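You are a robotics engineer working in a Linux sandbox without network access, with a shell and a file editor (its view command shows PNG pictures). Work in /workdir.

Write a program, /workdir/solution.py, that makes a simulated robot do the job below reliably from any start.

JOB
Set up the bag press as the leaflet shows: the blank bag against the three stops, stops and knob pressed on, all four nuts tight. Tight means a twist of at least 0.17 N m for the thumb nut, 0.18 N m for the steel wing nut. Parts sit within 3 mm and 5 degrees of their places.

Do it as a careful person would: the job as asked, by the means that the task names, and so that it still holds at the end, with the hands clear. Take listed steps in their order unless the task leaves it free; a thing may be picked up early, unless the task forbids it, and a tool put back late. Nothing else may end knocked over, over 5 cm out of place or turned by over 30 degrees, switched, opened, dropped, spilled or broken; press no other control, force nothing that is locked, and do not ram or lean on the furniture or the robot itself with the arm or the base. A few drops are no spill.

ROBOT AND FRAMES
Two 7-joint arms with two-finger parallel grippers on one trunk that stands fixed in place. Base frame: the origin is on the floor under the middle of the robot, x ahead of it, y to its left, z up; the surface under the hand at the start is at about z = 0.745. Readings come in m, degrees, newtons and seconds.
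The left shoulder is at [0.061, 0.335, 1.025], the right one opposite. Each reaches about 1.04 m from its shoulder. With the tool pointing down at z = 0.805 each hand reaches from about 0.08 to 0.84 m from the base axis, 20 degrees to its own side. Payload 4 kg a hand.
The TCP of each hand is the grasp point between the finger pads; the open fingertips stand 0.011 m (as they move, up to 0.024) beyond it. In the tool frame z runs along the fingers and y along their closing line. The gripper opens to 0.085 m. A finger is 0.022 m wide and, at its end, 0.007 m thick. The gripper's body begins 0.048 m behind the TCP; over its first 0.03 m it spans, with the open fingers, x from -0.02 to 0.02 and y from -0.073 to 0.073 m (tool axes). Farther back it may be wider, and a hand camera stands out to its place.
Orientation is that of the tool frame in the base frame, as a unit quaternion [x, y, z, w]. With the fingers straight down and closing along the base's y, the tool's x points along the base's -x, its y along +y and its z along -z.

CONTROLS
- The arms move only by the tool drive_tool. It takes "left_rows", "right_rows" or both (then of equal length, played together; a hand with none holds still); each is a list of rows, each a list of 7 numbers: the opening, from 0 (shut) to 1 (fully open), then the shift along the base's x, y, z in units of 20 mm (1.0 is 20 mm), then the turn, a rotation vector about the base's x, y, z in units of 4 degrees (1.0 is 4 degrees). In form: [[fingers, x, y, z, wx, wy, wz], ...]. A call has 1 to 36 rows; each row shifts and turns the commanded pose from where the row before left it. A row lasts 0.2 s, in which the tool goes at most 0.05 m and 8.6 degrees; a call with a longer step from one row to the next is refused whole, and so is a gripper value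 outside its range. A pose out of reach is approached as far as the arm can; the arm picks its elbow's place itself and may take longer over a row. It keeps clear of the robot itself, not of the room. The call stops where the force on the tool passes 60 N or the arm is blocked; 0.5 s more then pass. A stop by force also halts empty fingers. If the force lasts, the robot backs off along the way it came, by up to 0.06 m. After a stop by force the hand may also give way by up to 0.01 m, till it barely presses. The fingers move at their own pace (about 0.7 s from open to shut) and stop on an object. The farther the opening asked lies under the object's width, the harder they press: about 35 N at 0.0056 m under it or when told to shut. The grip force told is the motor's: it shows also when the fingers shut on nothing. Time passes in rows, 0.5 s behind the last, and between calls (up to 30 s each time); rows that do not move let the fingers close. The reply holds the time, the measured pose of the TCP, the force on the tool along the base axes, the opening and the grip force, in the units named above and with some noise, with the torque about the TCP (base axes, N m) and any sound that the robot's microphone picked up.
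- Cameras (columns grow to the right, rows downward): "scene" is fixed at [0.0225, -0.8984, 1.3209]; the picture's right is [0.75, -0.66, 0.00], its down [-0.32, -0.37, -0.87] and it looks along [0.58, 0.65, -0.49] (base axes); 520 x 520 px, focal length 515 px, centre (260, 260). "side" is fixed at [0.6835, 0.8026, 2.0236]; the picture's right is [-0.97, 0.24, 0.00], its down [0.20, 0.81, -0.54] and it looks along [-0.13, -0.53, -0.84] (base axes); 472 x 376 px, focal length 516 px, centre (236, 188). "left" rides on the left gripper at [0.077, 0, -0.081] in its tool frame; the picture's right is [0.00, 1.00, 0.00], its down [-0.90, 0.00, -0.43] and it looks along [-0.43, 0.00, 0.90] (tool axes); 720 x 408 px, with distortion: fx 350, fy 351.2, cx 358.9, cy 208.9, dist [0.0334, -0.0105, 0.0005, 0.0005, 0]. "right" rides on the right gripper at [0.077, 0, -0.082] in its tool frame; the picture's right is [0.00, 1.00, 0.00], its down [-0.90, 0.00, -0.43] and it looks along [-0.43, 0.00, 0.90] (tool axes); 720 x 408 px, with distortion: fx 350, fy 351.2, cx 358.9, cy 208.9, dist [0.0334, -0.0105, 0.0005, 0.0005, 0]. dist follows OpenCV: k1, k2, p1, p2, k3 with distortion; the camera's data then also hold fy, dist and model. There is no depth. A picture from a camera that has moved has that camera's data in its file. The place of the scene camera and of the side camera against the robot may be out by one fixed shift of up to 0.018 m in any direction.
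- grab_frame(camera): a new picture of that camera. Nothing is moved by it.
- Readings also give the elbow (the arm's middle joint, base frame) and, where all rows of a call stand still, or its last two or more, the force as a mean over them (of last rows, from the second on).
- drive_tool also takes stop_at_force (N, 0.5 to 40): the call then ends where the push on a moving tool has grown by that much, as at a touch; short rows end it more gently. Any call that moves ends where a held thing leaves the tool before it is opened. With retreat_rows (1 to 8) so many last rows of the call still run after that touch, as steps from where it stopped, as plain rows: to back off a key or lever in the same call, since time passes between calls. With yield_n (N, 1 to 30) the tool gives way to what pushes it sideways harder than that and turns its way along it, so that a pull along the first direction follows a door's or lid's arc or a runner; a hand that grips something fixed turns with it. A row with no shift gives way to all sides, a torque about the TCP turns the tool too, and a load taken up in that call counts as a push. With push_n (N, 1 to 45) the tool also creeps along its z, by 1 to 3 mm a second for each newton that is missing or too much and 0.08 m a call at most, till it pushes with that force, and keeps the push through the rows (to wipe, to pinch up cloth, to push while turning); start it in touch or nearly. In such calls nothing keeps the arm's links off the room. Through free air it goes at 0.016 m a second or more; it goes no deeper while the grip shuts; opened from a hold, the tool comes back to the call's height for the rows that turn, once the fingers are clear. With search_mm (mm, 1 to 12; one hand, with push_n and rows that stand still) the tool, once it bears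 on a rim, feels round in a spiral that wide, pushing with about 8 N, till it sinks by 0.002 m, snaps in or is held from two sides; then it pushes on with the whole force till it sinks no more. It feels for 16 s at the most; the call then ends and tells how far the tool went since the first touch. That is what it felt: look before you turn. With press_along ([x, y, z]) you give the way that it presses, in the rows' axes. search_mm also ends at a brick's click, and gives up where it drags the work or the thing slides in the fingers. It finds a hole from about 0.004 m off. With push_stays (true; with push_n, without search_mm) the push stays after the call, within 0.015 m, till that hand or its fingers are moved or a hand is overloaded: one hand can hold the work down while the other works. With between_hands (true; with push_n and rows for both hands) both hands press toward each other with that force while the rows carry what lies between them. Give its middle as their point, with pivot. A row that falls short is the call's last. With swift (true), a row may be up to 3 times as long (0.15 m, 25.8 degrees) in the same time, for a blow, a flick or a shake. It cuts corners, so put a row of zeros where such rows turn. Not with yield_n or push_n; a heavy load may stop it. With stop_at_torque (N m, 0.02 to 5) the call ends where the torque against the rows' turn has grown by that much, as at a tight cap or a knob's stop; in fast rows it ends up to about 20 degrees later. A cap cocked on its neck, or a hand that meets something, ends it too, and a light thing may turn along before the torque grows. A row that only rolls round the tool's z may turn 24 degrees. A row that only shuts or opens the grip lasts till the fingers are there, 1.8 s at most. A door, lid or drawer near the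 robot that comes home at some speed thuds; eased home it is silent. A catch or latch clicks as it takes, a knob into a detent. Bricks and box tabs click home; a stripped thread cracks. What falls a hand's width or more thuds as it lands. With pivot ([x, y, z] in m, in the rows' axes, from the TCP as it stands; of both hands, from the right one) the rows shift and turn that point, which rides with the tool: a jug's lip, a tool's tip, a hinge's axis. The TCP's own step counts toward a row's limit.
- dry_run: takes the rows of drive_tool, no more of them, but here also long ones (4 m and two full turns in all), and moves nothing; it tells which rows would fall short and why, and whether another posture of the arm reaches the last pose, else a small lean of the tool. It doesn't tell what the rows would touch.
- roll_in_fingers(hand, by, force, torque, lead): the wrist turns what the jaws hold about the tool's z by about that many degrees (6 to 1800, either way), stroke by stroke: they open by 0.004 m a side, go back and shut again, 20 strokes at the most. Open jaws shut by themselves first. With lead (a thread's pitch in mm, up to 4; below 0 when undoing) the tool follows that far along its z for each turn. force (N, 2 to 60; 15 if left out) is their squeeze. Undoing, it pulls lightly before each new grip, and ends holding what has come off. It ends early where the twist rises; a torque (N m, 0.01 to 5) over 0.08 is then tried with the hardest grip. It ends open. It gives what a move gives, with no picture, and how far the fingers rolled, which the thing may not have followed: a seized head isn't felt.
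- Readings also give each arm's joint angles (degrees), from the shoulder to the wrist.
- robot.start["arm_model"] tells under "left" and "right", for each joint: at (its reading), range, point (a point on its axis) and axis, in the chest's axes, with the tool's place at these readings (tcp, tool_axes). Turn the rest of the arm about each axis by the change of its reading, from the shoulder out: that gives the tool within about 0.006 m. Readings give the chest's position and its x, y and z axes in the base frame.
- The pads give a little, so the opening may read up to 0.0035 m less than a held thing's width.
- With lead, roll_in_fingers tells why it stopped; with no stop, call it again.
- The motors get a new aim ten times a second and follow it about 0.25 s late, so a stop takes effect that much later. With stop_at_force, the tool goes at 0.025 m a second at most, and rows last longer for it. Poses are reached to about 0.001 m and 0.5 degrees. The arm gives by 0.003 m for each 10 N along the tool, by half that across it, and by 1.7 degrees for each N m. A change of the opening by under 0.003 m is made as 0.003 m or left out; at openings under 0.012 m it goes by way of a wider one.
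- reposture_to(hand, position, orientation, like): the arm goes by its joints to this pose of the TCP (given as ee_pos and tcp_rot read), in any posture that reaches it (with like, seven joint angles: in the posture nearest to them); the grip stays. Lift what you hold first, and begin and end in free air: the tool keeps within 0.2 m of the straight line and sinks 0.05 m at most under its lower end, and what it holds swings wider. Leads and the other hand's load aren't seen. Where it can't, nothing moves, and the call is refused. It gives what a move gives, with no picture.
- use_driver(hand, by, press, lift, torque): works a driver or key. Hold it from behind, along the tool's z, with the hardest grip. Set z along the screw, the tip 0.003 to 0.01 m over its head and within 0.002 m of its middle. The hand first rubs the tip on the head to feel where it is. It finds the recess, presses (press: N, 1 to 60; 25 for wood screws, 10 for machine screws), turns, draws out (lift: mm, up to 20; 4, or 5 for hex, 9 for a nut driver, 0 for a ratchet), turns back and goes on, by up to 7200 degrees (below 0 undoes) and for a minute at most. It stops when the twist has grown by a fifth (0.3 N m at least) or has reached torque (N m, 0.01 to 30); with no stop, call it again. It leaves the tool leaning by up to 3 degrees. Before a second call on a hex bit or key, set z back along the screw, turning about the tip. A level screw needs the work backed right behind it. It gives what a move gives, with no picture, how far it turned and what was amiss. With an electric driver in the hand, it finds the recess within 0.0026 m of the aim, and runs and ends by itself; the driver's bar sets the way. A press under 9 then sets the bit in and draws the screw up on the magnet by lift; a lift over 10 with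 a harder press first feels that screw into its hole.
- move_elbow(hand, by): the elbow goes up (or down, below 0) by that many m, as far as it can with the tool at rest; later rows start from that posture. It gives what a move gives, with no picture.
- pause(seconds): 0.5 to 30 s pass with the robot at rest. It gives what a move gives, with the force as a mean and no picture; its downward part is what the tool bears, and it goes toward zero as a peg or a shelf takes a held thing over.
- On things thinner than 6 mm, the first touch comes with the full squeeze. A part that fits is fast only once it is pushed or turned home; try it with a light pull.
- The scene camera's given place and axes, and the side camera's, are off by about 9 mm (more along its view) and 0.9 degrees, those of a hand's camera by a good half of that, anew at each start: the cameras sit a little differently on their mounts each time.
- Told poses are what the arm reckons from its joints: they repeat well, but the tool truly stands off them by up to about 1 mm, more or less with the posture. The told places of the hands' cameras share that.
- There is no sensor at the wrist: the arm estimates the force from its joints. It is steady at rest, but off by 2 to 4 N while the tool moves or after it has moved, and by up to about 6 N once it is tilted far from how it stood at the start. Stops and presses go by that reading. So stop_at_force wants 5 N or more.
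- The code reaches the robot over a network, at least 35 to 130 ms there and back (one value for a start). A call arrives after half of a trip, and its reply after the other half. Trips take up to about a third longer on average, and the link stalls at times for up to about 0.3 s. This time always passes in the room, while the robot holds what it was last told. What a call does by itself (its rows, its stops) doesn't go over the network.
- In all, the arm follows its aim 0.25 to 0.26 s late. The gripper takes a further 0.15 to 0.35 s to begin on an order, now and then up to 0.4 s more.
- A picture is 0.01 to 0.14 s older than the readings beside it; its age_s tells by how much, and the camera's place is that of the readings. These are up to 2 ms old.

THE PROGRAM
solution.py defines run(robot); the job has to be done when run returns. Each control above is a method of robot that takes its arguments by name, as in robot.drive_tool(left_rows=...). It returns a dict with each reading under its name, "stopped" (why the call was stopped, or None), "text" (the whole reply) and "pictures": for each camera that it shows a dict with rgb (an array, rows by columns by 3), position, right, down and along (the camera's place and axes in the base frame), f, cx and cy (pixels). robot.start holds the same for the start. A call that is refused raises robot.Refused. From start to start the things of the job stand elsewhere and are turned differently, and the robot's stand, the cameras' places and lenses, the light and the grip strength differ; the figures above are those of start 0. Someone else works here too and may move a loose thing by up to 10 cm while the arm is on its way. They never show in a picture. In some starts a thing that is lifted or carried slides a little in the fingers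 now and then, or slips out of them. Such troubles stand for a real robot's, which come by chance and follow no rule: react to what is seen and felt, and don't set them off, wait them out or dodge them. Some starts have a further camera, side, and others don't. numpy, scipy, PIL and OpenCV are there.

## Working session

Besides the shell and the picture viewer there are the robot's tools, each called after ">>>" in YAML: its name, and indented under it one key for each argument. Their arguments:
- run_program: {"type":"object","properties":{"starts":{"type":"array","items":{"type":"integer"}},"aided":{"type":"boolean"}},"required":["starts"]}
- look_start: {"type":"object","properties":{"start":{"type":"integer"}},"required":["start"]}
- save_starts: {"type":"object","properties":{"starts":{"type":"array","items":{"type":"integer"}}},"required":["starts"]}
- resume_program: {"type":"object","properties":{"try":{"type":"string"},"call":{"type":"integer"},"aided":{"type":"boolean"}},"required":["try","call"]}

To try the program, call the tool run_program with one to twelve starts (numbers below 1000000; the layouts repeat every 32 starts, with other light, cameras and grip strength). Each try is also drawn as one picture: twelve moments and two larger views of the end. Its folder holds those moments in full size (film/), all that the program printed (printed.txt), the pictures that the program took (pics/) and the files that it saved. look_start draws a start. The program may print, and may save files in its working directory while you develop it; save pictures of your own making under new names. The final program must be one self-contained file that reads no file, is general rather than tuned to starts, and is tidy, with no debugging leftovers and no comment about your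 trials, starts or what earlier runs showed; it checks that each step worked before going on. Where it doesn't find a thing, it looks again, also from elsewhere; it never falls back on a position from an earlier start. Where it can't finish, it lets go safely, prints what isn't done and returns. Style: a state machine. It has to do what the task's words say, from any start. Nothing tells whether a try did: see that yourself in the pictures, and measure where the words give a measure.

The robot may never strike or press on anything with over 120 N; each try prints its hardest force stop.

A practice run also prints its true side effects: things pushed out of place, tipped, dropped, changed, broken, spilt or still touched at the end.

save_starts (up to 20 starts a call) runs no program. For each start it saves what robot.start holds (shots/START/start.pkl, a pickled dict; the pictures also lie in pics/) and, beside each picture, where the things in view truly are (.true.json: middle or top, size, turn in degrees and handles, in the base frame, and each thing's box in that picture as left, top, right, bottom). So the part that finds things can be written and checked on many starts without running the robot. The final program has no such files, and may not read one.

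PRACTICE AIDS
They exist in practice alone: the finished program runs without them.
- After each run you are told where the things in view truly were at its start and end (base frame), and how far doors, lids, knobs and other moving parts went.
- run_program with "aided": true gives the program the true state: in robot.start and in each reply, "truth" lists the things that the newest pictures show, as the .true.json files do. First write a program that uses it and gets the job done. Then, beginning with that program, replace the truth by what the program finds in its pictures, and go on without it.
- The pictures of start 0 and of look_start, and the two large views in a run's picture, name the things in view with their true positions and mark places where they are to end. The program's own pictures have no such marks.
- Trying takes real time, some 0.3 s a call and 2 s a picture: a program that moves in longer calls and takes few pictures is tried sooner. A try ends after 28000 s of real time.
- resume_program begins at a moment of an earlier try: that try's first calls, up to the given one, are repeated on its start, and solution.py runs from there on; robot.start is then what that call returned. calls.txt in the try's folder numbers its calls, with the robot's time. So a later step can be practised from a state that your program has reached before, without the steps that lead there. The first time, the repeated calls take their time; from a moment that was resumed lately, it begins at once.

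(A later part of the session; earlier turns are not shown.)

```bash
cd /workdir && cat src/b_things.py src/c_arm.py src/d_calib.py
```

```text
# ---------------------------------------------------------------- kinds of things

ROUND = [placed(yaw=yaw) for yaw in range(0, 360, 15)]
TWO_WAYS = [Pose(), placed(yaw=180)]


class Kind:
    """A kind of thing: its shape, its pieces' colours, and the motions that leave it the same.

    A pinch is a way to grip it: the middle between the pads, the closing line, the width (mm) and a cost.
    """

    def __init__(self, name, shape, tones, pinches=(), same=(Pose(),), count=1):
        self.name, self.shape, self.pinches, self.same, self.count = name, shape, pinches, same, count
        self.tone = tones[0]
        self.spots = [(tone, *self._face_spots(piece))
                      for tone, piece in zip(itertools.chain(tones, itertools.repeat(tones[-1])), shape.pieces) if tone]

    def _face_spots(self, piece):
        """Points spread over a piece's bare faces, with their normals."""
        hull, random = ConvexHull(piece), np.random.default_rng(0)
        a, b, c = piece[hull.simplices].transpose(1, 0, 2)
        area = np.linalg.norm(np.cross(b - a, c - a), axis=1)
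        face = random.choice(len(area), int(np.clip(area.sum() / (8 * MM) ** 2, 6, 80)), p=area / area.sum())
        points = np.einsum("nk,nkd->nd", random.dirichlet((1, 1, 1), len(face)), piece[hull.simplices[face]])
        normals = hull.equations[face, :3]
        bare = ~self.shape.contains(points + 0.2 * MM * normals)
        for centre, _, radius in self.shape.marks:
            bare &= np.linalg.norm(points - centre, axis=1) > radius + MM
        return points[bare], normals[bare]

    def lying(self, downs, apart):
        """It on the level z = 0 with its middle over the origin, once for each distinct one of its own directions down."""
        found = []
        for down in downs:
            if all(angle_between(same.R @ down, -pose.R[2]) > apart for same in self.same for pose in found):
                R = Rotation.align_vectors([-Z], [down])[0].as_matrix()
                found.append(Pose(np.r_[-(R @ self.shape.centre)[:2], -(self.shape.corners @ R[2]).min()], R))
        return found

    def restings(self):
        """The ways in which it stays lying on a level surface; upright comes first."""
        low, high = self.shape.corners.min(0), self.shape.corners.max(0)
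        inside = low + (high - low) * np.random.default_rng(0).random((4000, 3))
        corners = self.shape.corners - inside[self.shape.contains(inside)].mean(0)
        downs = []
        for *down, height in sorted(np.unique(ConvexHull(corners).equations.round(6), axis=0), key=lambda plane: plane[2]):
            foot = self.lying([np.array(down)], 0)[0].R @ corners[corners @ down + height > -0.05 * MM].T
            if ConvexHull(foot[:2].T, qhull_options="QJ").equations[:, 2].max() < 0.03 * height:
                downs.append(np.array(down))
        return self.lying(downs, 9)

    def grasps(self):
        return Grasps(self)

    def leanings(self):
        """All the other ways in which it may lie when something props it up."""
        return self.lying(unit(np.random.default_rng(0).normal(size=(300, 3))), 24)


class Grasps:
    """All poses of the tool, in a thing's frame, at which the fingers shut on one of its pinches."""

    def __init__(self, kind):
        found = []
        for middle, axis, width, cost in kind.pinches:
            across = Z if axis[2] == 0 else Y
            for side, angle, depth in itertools.product((1, -1), range(0, 360, 5), (0, 2.5, 5, 8, 11)):
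                along = turn(axis, angle) @ -across
                R = np.c_[np.cross(side * axis, along), side * axis, along]
                p = np.array(middle) * MM + (depth * MM - fingertip(width * MM)) * along
                if box_gaps((kind.shape.points[::2] - p) @ R, hand_boxes((width + 4) * MM)).min() > 1.2 * MM:
                    found.append((p, R, width * MM, cost + 1.2 * ((depth - 9) / 9) ** 2))
        self.p, self.R, self.width, self.cost = map(np.array, zip(*found))

    def __getitem__(self, index):
        return Pose(self.p[index], self.R[index])

    def at(self, poses):
        """The tool's places and rotations, by grasp and by pose of the thing."""
        p, R = np.array([pose.p for pose in poses]), np.array([pose.R for pose in poses])
        return p + np.einsum("sij,gj->gsi", R, self.p), R @ self.R[:, None]


class Thing:
    def __init__(self, kind, pose, rating=0.0):
        self.kind, self.shape, self.pose, self.rating = kind, kind.shape, pose, rating
        self.seated = False

    @property
    def place(self):
        return self.pose(self.shape.centre)


PLATE = Kind("plate", PLATE_SHAPE, ["green", "wood"])
MAT = Kind("mat", MAT_SHAPE, ["plain"])
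LEAFLET = Kind("leaflet", LEAFLET_SHAPE, ["plain"])
EASEL = Kind("leaflet's easel", EASEL_SHAPE, [None])
HOLDER = Kind("holder", HOLDER_SHAPE, ["wood"])
BAG_STAND = Kind("bag's stand", BAG_STAND_SHAPE, ["wood"])
STOP = Kind("stop", STOP_SHAPE, ["yellow"], [((0, 0, 10), X, 17.8, 0)], ROUND, 3)
REST = Kind("rest", REST_SHAPE, ["white"], [((0, 0, 13), X, 32, 0), ((0, 0, 13), Y, 16, 0.2), ((0, 0, 11), Z, 22, 0.5)], count=2)
BLOCK = Kind("hinge block", BLOCK_SHAPE, ["blue"],
             [((0, 6, 12), X, 24, 0), ((0, -2.5, 12), Y, 56, 0.6), ((0, 7, 10.5), Z, 21, 0.5)], count=2)
BAR = Kind("hinge bar", BAR_SHAPE, ["plain"], [((0, 8, 14), Y, 16, 0), ((0, 8, 11), Z, 22, 0.5)])
KEEPER = Kind("keeper", KEEPER_SHAPE, ["black"],
              [((0, 7, 4.5), X, 24, 0), ((0, -12, 4.5), X, 24, 0.5), ((0, -3, 4.5), Y, 56, 0.6), ((0, -3, 4.5), Z, 9, 0.5)],
              [Pose(), Pose((0, 0, 9 * MM), turn(Y, 180))], 2)
THUMB_NUT = Kind("thumb nut", THUMB_NUT_SHAPE, ["yellow"], [((0, 0, 10.6), X, 23.4, 0)], ROUND, 2)
BAG = Kind("bag", BAG_SHAPE, ["plain"], [((0, 47, 0.5), Z, 1, 0)])
SCREEN = Kind("screen", SCREEN_SHAPE, ["wood"] * 4 + ["green", None],
              [((-90, 0, 12), X, 20, 0), ((90, 0, 12), X, 20, 0), ((0, 85, 12), Y, 20, 0.3)])
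JAW = Kind("jaw", JAW_SHAPE, ["red"], [((0, -2, 4.2), X, 24, 0), ((0, -6, 4.2), Y, 40, 0.6), ((0, -10, 4.2), Z, 8.3, 0.5)], count=2)
WING_NUT = Kind("wing nut", WING_NUT_SHAPE, ["steel"], [((0, 0, 8), Y, 15, 0), ((0, 0, 17), X, 39.4, 1)], TWO_WAYS, 2)
KNOB = Kind("knob", KNOB_SHAPE, ["black"], [((0, 0, 19), X, 24, 0)], ROUND)
SQUEEGEE = Kind("squeegee", SQUEEGEE_SHAPE, ["wood", "orange"],
                [((0, 0, 55), Y, 17.2, 0), ((40, 0, 50), Y, 17.2, 0.7), ((25, 0, 32.8), Z, 65.6, 0.5)], TWO_WAYS)
SMALL_KINDS = [STOP, REST, BLOCK, KEEPER, THUMB_NUT, JAW, WING_NUT, KNOB]


# ---------------------------------------------------------------- the arms

def tool_rotation(yaw, lean=(0, 0, 0)):
    """The tool pointing down with its camera toward the yaw, then leant by a level rotation vector."""
    return Rotation.from_rotvec(lean, degrees=True).as_matrix() @ turn(Z, yaw) @ DOWN


def yaw_and_lean(R):
    lean = unit(np.cross(-Z, R[:, 2])) * angle_between(-Z, R[:, 2])
    return heading(Rotation.from_rotvec(lean, degrees=True).inv().apply(R[:, 0])), lean


def distance(a, b):
    """One figure for how far two poses lie apart: a degree counts as a millimetre."""
    return np.linalg.norm(a.p - b.p) + np.linalg.norm(rotation_vector(a.R @ b.R.T)) * MM


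class Arm:
    """One arm with its gripper and its camera."""

    def __init__(self, robot, side):
        self.robot, self.side = robot, side
        self.outward = -Y if side == "right" else Y
        self.shoulder = SHOULDER * (1, self.outward[1], 1)
        self.read(robot.start)
        self.aim, self.yaw = self.pose, yaw_and_lean(self.pose.R)[0]
        self.asked_opening = self.opening
        self.told_camera = self.pose.inv @ View(robot.start["pictures"][side]).told
        self.mount, self.grey = Pose(), np.ones(3)

    def read(self, reply):
        def value(name):
            return np.array(reply[f"{self.side}_{name}"], float)

        self.reply = reply
        self.pose = Pose(value("ee_pos"), Rotation.from_quat(value("tcp_rot")).as_matrix())
        self.opening, self.force = float(value("opening")), value("contact_force")

    def posture(self, p, R):
        """With the elbow upright: the wrist's distance from the shoulder, and its twist, bend and winding."""
        def signed(a, b, about):
            return np.degrees(np.arctan2((np.cross(a, b) * about).sum(-1), (a * b).sum(-1)))

        along = R[..., 2]
        reach = p - WRIST_BEHIND * along - self.shoulder
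        span = np.linalg.norm(reach, axis=-1, keepdims=True)
        elbow_axis = unit(np.cross(Z, reach))
        cosine = np.clip((span ** 2 + FOREARM ** 2 - UPPER_ARM ** 2) / (2 * span * FOREARM), -1, 1)
        forearm = (cosine * reach - np.sqrt(1 - cosine ** 2) * np.cross(reach, elbow_axis)) / span
        hinge = unit(np.cross(forearm, along))
        return span[..., 0], signed(elbow_axis, hinge, forearm), signed(forearm, along, hinge), signed(hinge, -R[..., 1], -along)

    def strain(self, p, R):
        """How awkward these poses are for the arm: 0 where it is at ease, infinite out of its reach."""
        span, twist, bend, wind = self.posture(p, R)
        strain = (ramp(span, 0.7, 0.726) + ramp(span, 0.3, 0.255) + 2 * ramp(bend, 22, 8) + ramp(bend, 100, 112)
                  + ramp(np.abs(twist), 60, 115) + 0.3 * ramp(np.abs(wind), 90, 155) + 2 * ramp(np.abs(wind), 155, 180))
        return np.where((span > 0.255) & (span < 0.726) & (bend < 112) & (np.abs(twist) < 115), strain, np.inf)

    def winding(self, pose, yaw):
        """How far the wrist is wound at this pose with this unwrapped yaw."""
        plain = yaw - heading(pose.p - WRIST_BEHIND * pose.R[:, 2] - self.shoulder)
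        return plain + np.clip(wrap(self.posture(pose.p, pose.R)[3] - plain), -60, 60)

    def course(self, waypoints, pace=0.045, swing=8.0):
        """Poses from the aim through the waypoints, a row apart, each with its unwrapped yaw."""
        here, yaw = self.aim, self.yaw
        steps = []
        for there in waypoints:
            lean = yaw_and_lean(here.R)[1]
            new_yaw, new_lean = yaw_and_lean(there.R)
            new_yaw = yaw + wrap(new_yaw - yaw)
            if np.linalg.norm(there.p - here.p) > 0.1 or abs(new_yaw - yaw) > 20:
                new_yaw -= 360 * round(self.winding(there, new_yaw) / 360)
            sweep = abs(new_yaw - yaw) + np.linalg.norm(new_lean - lean)
            count = int(np.ceil(max(np.linalg.norm(there.p - here.p) / pace, sweep / swing, 1e-6)))
            for s in np.arange(1, count + 1) / count:
                part_yaw = yaw + s * (new_yaw - yaw)
                steps.append((Pose(here.p + s * (there.p - here.p), tool_rotation(part_yaw, lean + s * (new_lean - lean))), part_yaw))
            here, yaw = there, new_yaw
        return steps

    def rows(self, poses):
        return [[float(np.clip(self.asked_opening / FULL_OPENING, 0, 1)), *((b.p - a.p) / 0.02).tolist(),
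                 *(rotation_vector(b.R @ a.R.T) / 4).tolist()] for a, b in zip([self.aim] + poses, poses)]

    def drive(self, rows, **options):
        self.read(self.robot.drive_tool(**{f"{self.side}_rows": rows}, **options))
        return self.reply["stopped"]

    def take_pose_as_aim(self):
        """After a call that ended elsewhere than planned: the last joint tells which way the wrist is wound."""
        self.aim, self.yaw = self.pose, yaw_and_lean(self.pose.R)[0]
        self.yaw += 360 * round((self.reply[f"{self.side}_joint angles"][6] - self.winding(self.pose, self.yaw)) / 360)

    def move(self, *waypoints, opening=None, pace=0.045, swing=8.0, **options):
        """Goes through the waypoints; tells whether it got there without a stop."""
        if opening is not None:
            self.asked_opening = opening
        steps = self.course(waypoints, pace, swing)
        for first in range(0, len(steps), 36):
            chunk = steps[first:first + 36]
            if self.drive(self.rows([pose for pose, _ in chunk]), **options):
                self.take_pose_as_aim()
                return False
            self.aim, self.yaw = chunk[-1]
        miss = distance(self.aim, self.pose)
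        if miss > 4 * MM:
            self.take_pose_as_aim()
        return miss < 4 * MM

    def set_opening(self, opening):
        self.asked_opening = opening
        self.drive(self.rows([self.aim]))

    def unwind(self):
        """From free air, goes by its joints to an easy posture high over the bench."""
        home = Pose(self.shoulder + (0.36, 0, 0.09), DOWN)
        self.read(self.robot.reposture_to(hand=self.side, position=home.p.tolist(), like=[0, 15, 0, 85, 0, 80, 0],
                                          orientation=Rotation.from_matrix(home.R).as_quat().tolist()))
        self.aim, self.yaw = home, 0.0

    def picture(self):
        return self.robot.grab_frame(camera=self.side)["pictures"][self.side]

    def view(self, picture, opening=None):
        view = View(picture, self.mount, self.grey)
        view.hand = view.told @ self.told_camera.inv
        view.blockers = [(finger_shape(round((opening or self.opening) / MM)), view.hand, 0.6 * MM)]
        return view

    def look(self):
        return self.view(self.picture())


# ---------------------------------------------------------------- calibrating a hand camera

class Chart:
    """A level patch of the room, seen from straight above: rows run along x, columns along y."""

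    def __init__(self, low, high, z, cell):
        self.low, self.high, self.z, self.cell = np.array(low[:2], float), np.array(high[:2], float), z, cell
        self.shape = tuple(np.ceil((self.high - self.low) / cell).astype(int))

    def points(self, cells):
        """From (column, row) to the room."""
        cells = np.asarray(cells, float)
        return np.concatenate([self.low + cells[..., ::-1] * self.cell, np.full(cells.shape[:-1] + (1,), self.z)], -1)

    def grid(self):
        return self.points(np.stack(np.meshgrid(np.arange(self.shape[1]), np.arange(self.shape[0])), -1))

    def pixels(self, view):
        """Each cell's place in the picture, and whether the picture shows it."""
        coarse = view.project(self.points(np.stack(np.meshgrid(*(np.arange(0, n + 8, 8) for n in self.shape[::-1])), -1)))
        columns, rows = np.meshgrid(*(np.arange(n, dtype=np.float32) / 8 for n in self.shape[::-1]))
        pixels = cv2.remap(coarse.astype(np.float32), columns, rows, cv2.INTER_LINEAR)
        return pixels, (view.sample(pixels, view.open_area) > 0) & view.within(pixels)

    def draw(self, view):
        pixels, covered = self.pixels(view)
        return view.sample(pixels, view.rgb), covered


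def mount_by_pads(arm, pictures, shifts):
    """The camera's mount as the open finger pads tell it; they alone stay sharp in the mean picture."""
    mean = dict(pictures[0], rgb=np.mean([p["rgb"] for p in pictures], 0),
                position=np.zeros(3), right=X, down=Y, along=Z)
    views, shape = [View(mean)], pad_shape(round(arm.opening / MM, 1))
    expected = (arm.told_camera @ arm.mount).inv
    tries = [fit(views, shape, expected.shifted(np.array(shift) * MM), (6, 6, 6, 0.01, 0.01, 0.01), (12, 8, 5, 3, 2, 2))
             for shift in itertools.product(shifts, repeat=3)]
    pads = max(tries, key=lambda pose: edge_score(views, shape, pose))
    return arm.told_camera.inv @ pads.inv, edge_score(views, shape, pads)


def feature_tracks(views, level):
    """Spots that show in several pictures: for each sighting its picture, its spot and its pixel."""
    found = []
    for view in views:
        reach = view.on_level([(0, 0), (719, 0), (160, 300), (560, 300)], level)
        chart = Chart(np.maximum(reach.min(0), view.pose.p - 0.35), np.minimum(reach.max(0), view.pose.p + 0.35), level, 0.7 * MM)
        image, covered = chart.draw(view)
        inner = cv2.erode(covered.astype(np.uint8), np.ones((15, 15), np.uint8))
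        keys, looks = cv2.SIFT_create(1200, contrastThreshold=0.008).detectAndCompute(cv2.cvtColor(image, cv2.COLOR_RGB2GRAY), inner)
        keep = [i for i, key in enumerate(keys) if 2.5 < key.size < 20]
        found.append((chart.points(np.reshape([keys[i].pt for i in keep], (-1, 2))), looks[keep] if keep else np.zeros((0, 128))))
    links = []
    starts = np.cumsum([0] + [len(places) for places, _ in found])
    for (i, (places, looks)), (j, (others, other_looks)) in itertools.combinations(enumerate(found), 2):
        if min(len(places), len(others)) > 1:
            unlike = cdist(looks, other_looks) + 1e4 * (cdist(places, others) > 0.02)
            best, second = np.partition(unlike, 1, axis=1)[:, :2].T
            links += [(starts[i] + a, starts[j] + unlike[a].argmin()) for a in np.flatnonzero((best < 170) & (best < 0.7 * second))]
    links = np.reshape(links, (-1, 2)).astype(int)
    graph = sparse.coo_matrix((np.ones(len(links)), links.T), shape=(starts[-1],) * 2)
    spot = connected_components(graph, directed=False)[1]
    picture = np.repeat(np.arange(len(views)), np.diff(starts))
    count = np.bincount(spot)
    distinct = np.bincount(np.unique(np.c_[spot, picture], axis=0)[:, 0])
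    keep = ((count > 1) & (count == distinct))[spot]
    places = np.vstack([places for places, _ in found])
    return picture[keep], np.unique(spot[keep], return_inverse=True)[1], places[keep]


def adjust_mount(views, mount, pivot, level):
    """Bundle adjustment: turns the mount about the pivot (camera's frame) till all pictures agree."""
    picture, spot, places = feature_tracks(views, level)
    if len(spot) < 30:
        return mount
    seen = np.vstack([v.normalised(v.project(places[picture == i])) for i, v in enumerate(views) if (picture == i).any()])
    origins = np.array([(v.told @ mount).p for v in views])[picture]
    rotations = np.array([(v.told @ mount).R for v in views])[picture]
    spots = np.stack([np.bincount(spot, places[:, k]) for k in range(3)], 1) / np.bincount(spot)[:, None]
    first_spot = 6 + 6 * len(views)
    columns = np.c_[np.tile(np.arange(6), (len(spot), 1)), 6 + 6 * picture[:, None] + np.arange(6), first_spot + 3 * spot[:, None] + np.arange(3)]
    spread = np.r_[[0.3 * MM] * 3, [0.007] * 3, np.tile([0.4 * MM] * 3 + [0.0006] * 3, len(views)), np.full(spots.size, 0.02)]

    def misses(u):
        local = np.einsum("nij,ni->nj", rotations, spots[spot] + u[:, 12:] - origins - u[:, 6:9]) - u[:, :3]
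        local = Rotation.from_rotvec(-u[:, 3:6]).apply(Rotation.from_rotvec(-u[:, 9:12]).apply(local) - pivot) + pivot
        return ((local[:, :2] / local[:, 2:] - seen) * views[0].focal).ravel()

    x = np.zeros(len(spread))
    for scale in (10, 6, 4, 2, 1, 0.7, 0.5, 0.5):
        miss = misses(x[columns])
        slopes = np.stack([(misses(x[columns] + 1e-6 * e) - miss) / 1e-6 for e in np.eye(15)], 1)
        J = sparse.csr_matrix((slopes.ravel(), (np.repeat(np.arange(len(miss)), 15), np.repeat(columns, 2, 0).ravel())), (len(miss), len(x)))
        error = np.linalg.norm(miss.reshape(-1, 2), axis=1)
        weight = np.repeat(1 / (1 + (error / scale) ** 2) ** 2, 2) / 0.3 ** 2
        x -= spsolve((J.T @ sparse.diags(weight) @ J + sparse.diags(spread ** -2.0)).tocsc(), J.T @ (weight * miss) + x / spread ** 2)
    return mount @ Pose().turned(Rotation.from_rotvec(x[3:6]).as_matrix(), pivot)


def calibrate(arm, pictures, level):
    """Finds where the camera truly sits on the hand; tells whether the pads were made out."""
    for shifts in ((-9, -3, 3, 9), (-4, 0, 4), (-5, 0, 5)):
        arm.mount, score = mount_by_pads(arm, pictures, shifts)
        if score > 0.55:
            break
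    pivot = (arm.told_camera @ arm.mount).inv(np.zeros(3))
    arm.mount = adjust_mount([arm.view(p) for p in pictures], arm.mount, pivot, level)
    arm.mount, score = mount_by_pads(arm, pictures, [0])
    return score > 0.4
```

```bash
cd /workdir && cat src/e_find.py src/f_world.py src/g_plan.py
```

```text
# ---------------------------------------------------------------- finding large things by their outlines

def slope_field(image, covered):
    """Edge strength from 0 to 1, with twice the edge's direction as its phase."""
    image = np.log(image.astype(np.float32) + 20)
    square = -((cv2.Sobel(image, -1, 0, 1, scale=0.25) + 1j * cv2.Sobel(image, -1, 1, 0, scale=0.25)) ** 2).mean(2)
    return square / (np.abs(square) + (2 * EDGE_CONTRAST) ** 2) * cv2.erode(covered.astype(np.float32), np.ones((3, 3)))


def edge_field(views, chart):
    """The slope field over the chart, averaged over the views."""
    total, count = np.zeros(chart.shape, np.complex64), np.zeros(chart.shape, np.float32)
    fine = Chart(chart.low, chart.high, chart.z, chart.cell / 2)
    for view in views:
        pixels, covered = fine.pixels(view)
        field = slope_field(view.sample(pixels), covered)
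        real, imaginary, weight = (cv2.GaussianBlur(a.astype(np.float32), (0, 0), 1)[::2, ::2] for a in (field.real, field.imag, covered))
        total += real + 1j * imaginary
        count += weight
    return total / (count + 0.3)


def outline_candidates(views, shape, resting, height, chart, yaws, count):
    """Poses at which the shape's edges at this height over its resting place coincide with edges in the pictures."""
    chart = Chart(chart.low, chart.high, chart.z + height, chart.cell)
    size = [fft.next_fast_len(n + int(shape.radius / chart.cell)) for n in chart.shape]
    spectrum = fft.fft2(edge_field(views, chart), size)
    points, tangents = resting(shape.points), shape.tangents @ resting.R.T
    rim = (np.abs(points[:, 2] - height) < 2.5 * MM) & (np.abs(tangents[:, 2]) < 0.2) & ~shape.smooth
    points, tangents = (a[rim, 0] + 1j * a[rim, 1] for a in (points, tangents))
    best, best_yaw = np.zeros(chart.shape, np.float32), np.zeros(chart.shape)
    for yaw in yaws:
        spin = np.exp(1j * np.radians(yaw))
        cells = points * spin / chart.cell
        template = np.zeros(size, np.complex64)
        np.add.at(template, (np.round(cells.real).astype(int), np.round(cells.imag).astype(int)), (tangents * spin) ** 2)
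        match = fft.ifft2(spectrum * fft.fft2(template).conj())[:chart.shape[0], :chart.shape[1]].real
        best_yaw[match > best] = yaw
        best = np.maximum(best, match)
    return [placed(*chart.grid[row, column, :2], chart.z - height, best_yaw[row, column]) @ resting
            for row, column in peaks(best, 3, 0)[:count]]


def peaks(image, apart, least):
    """(row, column) of the local maxima, the highest first."""
    found = np.argwhere((image == cv2.dilate(image, np.ones((2 * apart + 1,) * 2, np.uint8))) & (image > least))
    return found[np.argsort(-image[tuple(found.T)])]


# ---------------------------------------------------------------- rating a supposed thing

def facing(view, shape, pose, points, normals):
    """Which of the shape's surface points the view shows well."""
    eye = pose.inv(view.pose.p)
    shown = (unit(eye - points) * normals).sum(1) > 0.3
    shown[shown] = view.sees(pose(points[shown])) & ~shape.hides(points[shown], eye)
    return shown


def colour_score(views, kind, pose):
    """The share of the thing's visible surface that has its colour."""
    likeness = [np.zeros(1)]
    for view in views:
        for tone, points, normals in kind.spots:
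            shown = facing(view, kind.shape, pose, points, normals)
            if shown.any():
                likeness.append(view.sample(view.project(pose(points[shown]))[None], view.likeness(tone))[0])
    return np.concatenate(likeness).mean()


def hole_score(views, shape, pose):
    """From 1 where the holes that should show do so, to -1 where they don't."""
    votes = []
    for view in views:
        for centre, normal, radius in shape.marks:
            if facing(view, shape, pose, centre[None], normal[None])[0]:
                u = unit(np.cross(normal, (0.6, 0.7, 0.4)))
                ring = np.array([turn(normal, a) @ u for a in range(0, 360, 45)]) * radius
                inner, outer = view.sample(view.project(pose(centre + [0.45 * ring, 1.55 * ring]))).sum(2) + 30
                votes.append(2 * ramp(np.median(outer) / inner.mean(), 1.05, 1.35) - 1)
    return sum(votes) / (len(votes) + 1)


def sighting(views, kind, pose):
    """A supposed thing, rated by how well the pictures bear it out: about 1 where it truly is."""
    good, total = edge_support(views, kind.shape, pose)
    thing = Thing(kind, pose, good / (total + 3) + 0.4 * colour_score(views, kind, pose) + 0.15 * hole_score(views, kind.shape, pose))
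    thing.evidence = good
    return thing


# ---------------------------------------------------------------- finding small things by their colour

def colour_patches(views, chart, tones):
    """Places where a patch of a small part's colour, size and crispness shows: (tone, place), the clearest first."""
    blur = lambda image, size: cv2.GaussianBlur(image, (0, 0), size / chart.cell)
    total, count = np.zeros((len(tones) + 1,) + chart.shape, np.float32), np.full(chart.shape, 1e-3, np.float32)
    for view in views:
        pixels, covered = chart.pixels(view)
        slope = slope_field(view.sample(pixels), covered)
        crispness = blur(np.abs(slope), 9 * MM) - np.hypot(blur(slope.real, 9 * MM), blur(slope.imag, 9 * MM))
        weight = blur(covered.astype(np.float32), 5 * MM) ** 4 * covered * (0.25 / np.linalg.norm(chart.grid - view.pose.p, axis=2)) ** 4
        total += np.array([crispness] + [view.sample(pixels, view.likeness(tone)) for tone in tones]) * weight
        count += weight
    crispness, *likenesses = total / count
    found = []
    for tone, likeness in zip(tones, likenesses):
        strength = (blur(likeness, 7 * MM) - blur(likeness, 25 * MM)) * ramp(crispness, 0.05, 0.25)
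        found += [(strength[row, column], tone, chart.grid[row, column])
                  for row, column in peaks(strength, round(0.012 / chart.cell), 0.07)]
    return [(tone, place) for _, tone, place in sorted(found, key=lambda patch: -patch[0])]


def nearest_views(views, place, count):
    """The nearest few views that show the place and its surroundings."""
    around = place + box(-15, 15, -15, 15, 0, 10) * MM
    showing = [view for view in views if view.sees(around).mean() > 0.8]
    return sorted(showing, key=lambda view: np.linalg.norm(view.pose.p - place))[:count]


def silhouette_guesses(views, kind, place, restings):
    """For each way of resting, the turns and places at which the thing best covers its colour in the first view."""
    view = views[0]
    middle = view.project(place)
    half = int(view.focal[0] * (kind.shape.radius + 4 * MM) / ((place - view.pose.p) @ view.pose.R[:, 2]) * 1.2)
    roam = max(8, half // 2)
    origin = np.round(middle).astype(int) - half
    likeness = cv2.getRectSubPix((view.likeness(kind.tone) - 0.4) * view.open_area, (2 * (half + roam) + 1,) * 2, tuple(origin + half + 0.0))
    guesses = []
    for resting in restings:
        period = 360 // sum(angle_between(same.R @ resting.R[2], resting.R[2]) < 1 for same in kind.same)
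        tries = []
        for yaw in range(0, period, 15):
            pose = placed(*place[:2], 0, yaw) @ resting
            mask = view.silhouette(kind.shape, pose, origin, 2 * half + 1)
            _, cover, _, corner = cv2.minMaxLoc(cv2.matchTemplate(likeness, mask, cv2.TM_CCORR))
            centre = pose(kind.shape.centre)
            moved = view.on_level(view.project(centre) + corner - roam, centre[2])[0]
            tries.append((cover, pose.shifted(moved - centre)))
        covers = np.array([cover for cover, _ in tries])
        local = np.flatnonzero((covers >= np.roll(covers, 1)) & (covers >= np.roll(covers, -1)))
        guesses += [tries[i] for i in sorted(local, key=lambda i: -covers[i])[:4]]
    return sorted(guesses, key=lambda guess: -guess[0])




# ---------------------------------------------------------------- what is known of the bench

RESTING, FREE = (6, 6, 0.8, 0.7, 0.7, 15), (6, 6, 5, 15, 15, 15)
DOUBTFUL, SURE = 0.6, 0.85


class World:
    """The things found so far, each where it was last seen."""

    def __init__(self):
        self.things = []
        self.plate = self.mat = None

    def all(self, *kinds):
        return [thing for thing in self.things if thing.kind in kinds]

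    def loose(self, kind):
        return [thing for thing in self.all(kind) if not thing.seated]

    def others(self, *things):
        return [thing for thing in self.things if thing not in things]

    def ground(self, points):
        """The height of the bench, the mat or the plate under the points."""
        level = np.full(len(points), self.plate.pose.p[2] - PLATE_THICKNESS - MAT_THICKNESS)
        for surface in (self.mat, self.plate):
            inside = (np.abs(surface.pose.inv(points)[:, :2]) < surface.shape.corners[:, :2].max(0)).all(1)
            level[inside] = surface.pose.p[2]
        return level

    def levels(self, place, reach):
        """The heights on which a thing near this place may lie."""
        levels = set(self.ground(place + lathe([(0, 0), (reach, 0)], sides=8)))
        for screen in self.all(SCREEN):
            inside = np.abs(screen.pose.inv(place)[:2])
            if (inside < 0.1).all():
                levels = {screen.pose.p[2]} | ({screen.pose.p[2] + 0.02} if (inside > 0.07).any() else set())
        return sorted(levels)

    def dress(self, views, *but):
        """The views, knowing of all things but these."""
        for view in views:
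            view.surfaces = [surface for surface in (self.mat, self.plate) if surface]
        return [view.among(self.others(*but)) for view in views]

    def overlap(self, thing, *but):
        """The share of the thing that would lie inside other things."""
        points = thing.pose(thing.shape.points)
        inside = points[:, 2] < self.ground(points) - 2.5 * MM
        for other in self.others(thing, *but):
            if np.linalg.norm(other.place - thing.place) < other.shape.radius + thing.shape.radius:
                inside |= other.shape.contains(other.pose.inv(points), -0.5 * MM)
        return inside.mean()

    def clearance(self, boxes, pose, *but, enough=0.02):
        """How far these boxes stay from the ground and from all things but these."""
        corners, back = pose(box_corners(boxes)), pose.inv
        gap = min(enough, (corners[:, 2] - self.ground(corners)).min())
        things = [self.plate] + self.others(*but)
        roughly = box_gaps(back([thing.place for thing in things]), boxes) - [thing.shape.radius for thing in things]
        for thing in itertools.compress(things, roughly < gap):
            gap = min(gap, box_gaps((back @ thing.pose)(thing.shape.points), boxes).min(), thing.shape.gaps(thing.pose.inv(corners)).min())
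        return gap

    def likeliest(self, sightings, *but):
        """The sighting that is best borne out, explains most, and lies as things do."""
        most = max(thing.evidence for thing in sightings) + 1

        def likelihood(thing):
            off = [min(angle_between(same.R @ thing.pose.R[2], resting.R[2]) for same in thing.kind.same) for resting in thing.kind.restings]
            propped = ramp(min(off), 2, 6) * (0.03 if len(self.levels(thing.place, thing.shape.radius)) > 1 else 0.1)
            return (thing.rating + 0.3 * np.log((thing.evidence + 1) / most) + 0.08 * (np.argmin(off) == 0)
                    - propped - self.overlap(thing, *but))

        return sorted(sightings, key=likelihood, reverse=True)

    def settle(self, thing, eye):
        """Slides the thing along the line of sight till it touches the ground; pictures tell its distance least well."""
        up = thing.pose.R[2]
        way = min((same.R.T @ resting.R[2] for same in thing.kind.same for resting in thing.kind.restings), key=lambda v: angle_between(v, up))
        if angle_between(way, up) < 4:
            thing.pose = thing.pose.turned(Rotation.align_vectors([Z], [thing.pose.R @ way])[0].as_matrix(), thing.place)
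        points = thing.pose(thing.shape.points)
        gaps = [(points[:, 2] - self.ground(points + shift)).min() for shift in lathe([(0, 0), (2 * MM, 0)], sides=4)]
        gap, sight = min(gaps, key=abs), unit(eye - thing.place)
        if abs(gap) < 5 * MM:
            thing.pose = thing.pose.shifted(-gap * sight / sight[2])

    def identify(self, views, kinds, place, thorough=False, hints=()):
        """The small part of one of these kinds that best explains what shows at this place."""
        views = nearest_views(views, place, 3)
        if not views:
            return None
        levels = self.levels(place, 0.015)

        def guesses(ways, count):
            ranked = {kind: silhouette_guesses(views, kind, place, ways(kind)) for kind in kinds}
            most = max(found[0][0] for found in ranked.values())
            return [(kind, pose) for kind in kinds for cover, pose in ranked[kind][:count] if cover >= min(0.6 * most, most)]

        found = [sighting(views, kind, fit(views[:2], kind.shape, pose, RESTING, (5, 3, 2)))
                 for kind, pose in guesses(lambda kind: [way.raised(z) for way in kind.restings for z in levels], 14)]
        found = self.likeliest(found + [sighting(views, thing.kind, fit(views, thing.shape, thing.pose, RESTING)) for thing in hints])[:4]
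        if len(views) > 1 and found[0].rating > 0.4:
            found += [sighting(views, thing.kind, fit(views, thing.shape, thing.pose, FREE, (5, 4, 3, 2, 2))) for thing in found]
            if thorough and max(thing.rating for thing in found) < 1:
                found += [sighting(views, kind, fit(views, kind.shape, pose, FREE, (8, 6, 4, 3, 2, 2)))
                          for kind, pose in guesses(lambda kind: [way.raised(levels[0]) for way in kind.leanings], 40)]
        return self.likeliest(found)[0]

    def region(self, z, cell):
        """A chart of the mat and the bench round it."""
        corners = self.mat.pose(box(-590, 590, -315, 290, 0, 0) * MM)
        return Chart(corners.min(0), corners.max(0), z, cell)

    def missing(self, kind, least):
        return sum(thing.rating >= least or thing.seated for thing in self.all(kind)) < kind.count

    def spot_small_parts(self, views, kinds, patience=14):
        """Adds the parts of these kinds that the views show and that aren't known yet."""
        tones = sorted({kind.tone for kind in kinds})
        chart, tried = self.region(self.mat.pose.p[2] + 8 * MM, 1.5 * MM), []
        for tone, place in colour_patches(self.dress(views), chart, tones):
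            alike = [kind for kind in SMALL_KINDS if kind.tone == tone or {kind.tone, tone} == {"white", "steel"}]
            taken = any(np.linalg.norm((thing.place - place)[:2]) < thing.shape.radius for thing in self.all(*SMALL_KINDS))
            again = any(alike == kinds_tried and np.linalg.norm(place - there) < 0.012 for kinds_tried, there in tried)
            if taken or again or not patience or not any(self.missing(kind, SURE) for kind in alike if kind in kinds):
                continue
            tried.append((alike, place))
            thing = self.identify(self.dress(views), alike, place)
            if thing and thing.rating > DOUBTFUL and self.overlap(thing) < 0.2:
                self.things.append(thing)
            else:
                patience -= 1
        for kind in SMALL_KINDS:
            for thing in sorted(self.all(kind), key=lambda thing: (thing.seated, thing.rating))[:-kind.count]:
                self.things.remove(thing)

    def spot_large(self, views, kind, ways, chart, yaws, slack=(8, 8, 2, 1, 1, 3), count=5):
        """The best sighting of a large thing; `ways` lists its resting poses, each with the height of its clearest outline."""
        views, found = self.dress(views), []
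        for resting, height in ways:
            rim = resting(kind.shape.points)
            middle = resting.inv(rim[np.abs(rim[:, 2] - height) < 2.5 * MM].mean(0))
            for pose in outline_candidates(views, kind.shape, resting, height, chart, yaws, count):
                for flip in (0, 180) if np.ptp(yaws) > 150 else (0,):
                    near = nearest_views(views, pose(kind.shape.centre), 4) if kind.shape.radius < 0.2 else views
                    found.append(sighting(near, kind, fit(near, kind.shape, pose.turned(turn(Z, flip), pose(middle)), slack, (8, 5, 3, 2, 2))))
        return found


# ---------------------------------------------------------------- planning ways and looks

SIGHT = np.array([-np.sin(np.radians(19)), 0, np.cos(np.radians(19))])


def route(world, arm, goal, load=None):
    """Waypoints from the arm's aim to the goal that keep the hand and its load clear of everything, or None."""
    hand = hand_boxes(max(arm.opening, arm.asked_opening), min(arm.opening, arm.asked_opening))

    def clearance(pose):
        if load is None:
            return world.clearance(hand, pose)
        return min(world.clearance(hand, pose, load), world.clearance(load.shape.boxes, pose @ load.in_hand, load))

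    def above(pose, z, back):
        p = np.r_[pose.p[:2] + back * unit(arm.shoulder + 0.3 * X - pose.p)[:2], max(z, pose.p[2])]
        return Pose(p, pose.R)

    start = arm.aim
    ends = [(end.p, clearance(end)) for end in (start, goal)]
    ways = [[goal]] + [[above(start, z, back), above(goal, z, back), goal]
                       for z in (0.87, 0.91, 0.96, 1.02, 1.08) for back in (0, 0.06, 0.15)]
    for way in ways:
        poses = [pose for pose, _ in arm.course(way, 0.015, 6)]
        spans = arm.posture(np.array([pose.p for pose in poses]), np.array([pose.R for pose in poses]))[0]
        if 0.25 < spans.min() and spans.max() < 0.73 and all(
                clearance(pose) >= min(0.018, *(gap - MM + 0.2 * np.linalg.norm(pose.p - p) for p, gap in ends)) for pose in poses):
            return way
    return None


def viewpoint(world, arm, target, span, yaw=None, *but):
    """A pose of the tool from which its camera sees the target from about this far, with about this yaw, or None."""
    options = []
    for new_yaw, tip, more in itertools.product(range(-180, 180, 15), (-10, 0, 10, 20), (0, 0.04, 0.1)):
        for away in (0, 12, 24, 36):
            outward = np.cross(unit((target - arm.shoulder) * (1, 1, 0)), Z)
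            R = turn(outward, away) @ turn(Z, new_yaw) @ turn(Y, -tip) @ DOWN
            turned = abs(wrap(new_yaw - (arm.yaw if yaw is None else yaw))) / (150 if yaw is None else 20)
            options.append((target - R @ (CAMERA_PLACE + (span + more) * SIGHT), R, turned + abs(tip) / 30 + away / 15 + more / 0.04))
    p, R, cost = map(np.array, zip(*options))
    cost += arm.strain(p, R)
    around = target + box(-12, 12, -12, 12, 0, 5) * MM
    for i in np.argsort(cost)[:min(400, np.isfinite(cost).sum())]:
        pose = Pose(p[i], R[i])
        if world.clearance(hand_boxes(FULL_OPENING), pose, enough=0.03) >= 0.025 and not any(
                thing.shape.hides(thing.pose.inv(around), thing.pose.inv(pose(CAMERA_PLACE))).any()
                for thing in world.others(*but) if thing.shape.radius > 0.05 and thing.shape.gaps(thing.pose.inv([target]))[0] > 0.02):
            return pose
    return None


# ---------------------------------------------------------------- planning grasps

PLAY = 5 * MM
HOVER = 0.05


def footing(kind, pose, level, easy_lean):
    """By grasp and by the thing's symmetry: what the tool's lean costs; infinite where the hand would meet this level."""
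    grasps = kind.grasps
    p, R = grasps.at([pose @ same for same in kind.same])
    lean = np.degrees(np.arccos(np.clip(-R[..., 2, 2], -1, 1)))
    cost = np.where((lean < 2.6 * easy_lean) & (np.abs(R[..., 2, 1]) < 0.5), (lean / easy_lean) ** 2, np.inf)
    for width in np.unique(grasps.width):
        chosen = np.isfinite(cost) & (grasps.width == width)[:, None]
        heights = p[chosen][:, 2:] + R[chosen][:, 2] @ box_corners(hand_boxes(width + 2 * PLAY, width)).T - level
        cost[chosen] += np.where((heights[:, :48].min(1) > 1.4 * MM) & (heights[:, 48:].min(1) > 8 * MM), 0, np.inf)
    return cost


class End:
    """One end of a transfer: what each grasp costs an arm with the thing at this pose."""

    def __init__(self, world, arm, thing, pose, cost, rise=HOVER):
        self.world, self.thing, self.rise = world, thing, rise
        self.poses = [pose @ same for same in thing.kind.same]
        self.cost, self.checked = cost.copy(), np.zeros(cost.shape, bool)
        rows, columns = np.nonzero(np.isfinite(cost))
        rotations = np.array([pose.R for pose in self.poses])[columns]
        p = np.array([pose.p for pose in self.poses])[columns] + np.einsum("nij,nj->ni", rotations, thing.kind.grasps.p[rows])
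        R = rotations @ thing.kind.grasps.R[rows]
        self.cost[rows, columns] += np.maximum(arm.strain(p, R), arm.strain(p + rise * Z, R))

    def best(self, grasp):
        return self.poses[self.cost[grasp].argmin()]

    def check(self, grasp):
        """Charges the grasp for how near the hand comes to other things; tells whether that was known already."""
        column, grasps = self.cost[grasp].argmin(), self.thing.kind.grasps
        if self.checked[grasp, column]:
            return True
        tool, width = self.poses[column] @ grasps[grasp], grasps.width[grasp]
        boxes = hand_boxes(width + 2 * PLAY, width)
        gap = min(self.world.clearance(boxes[:6], tool, self.thing), self.world.clearance(boxes[6:], tool, self.thing) - 5 * MM)
        if gap > MM:
            gap = min(gap, self.world.clearance(boxes, tool.raised(0.012), self.thing), self.world.clearance(boxes, tool.raised(0.03), self.thing))
        self.cost[grasp, column] += ramp(gap, 4 * MM, MM) if gap > MM else np.inf
        self.checked[grasp, column] = True
        return False


class Transfer:
    """How an arm takes a thing from one pose to another."""

    def __init__(self, arm, kind, grasp, start, goal, cost):
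        self.arm, self.start, self.goal, self.cost = arm, start, goal, cost
        self.grasp, self.width = kind.grasps[grasp], kind.grasps.width[grasp]
        self.final = False


def cheapest_transfer(arm, start, goal):
    kind = start.thing.kind
    for _ in range(1500):
        total = kind.grasps.cost + start.cost.min(1) + goal.cost.min(1)
        grasp = total.argmin()
        if np.isinf(total[grasp]):
            return None
        if start.check(grasp) and goal.check(grasp):
            return Transfer(arm, kind, grasp, start.best(grasp), goal.best(grasp), total[grasp])
    return None
```

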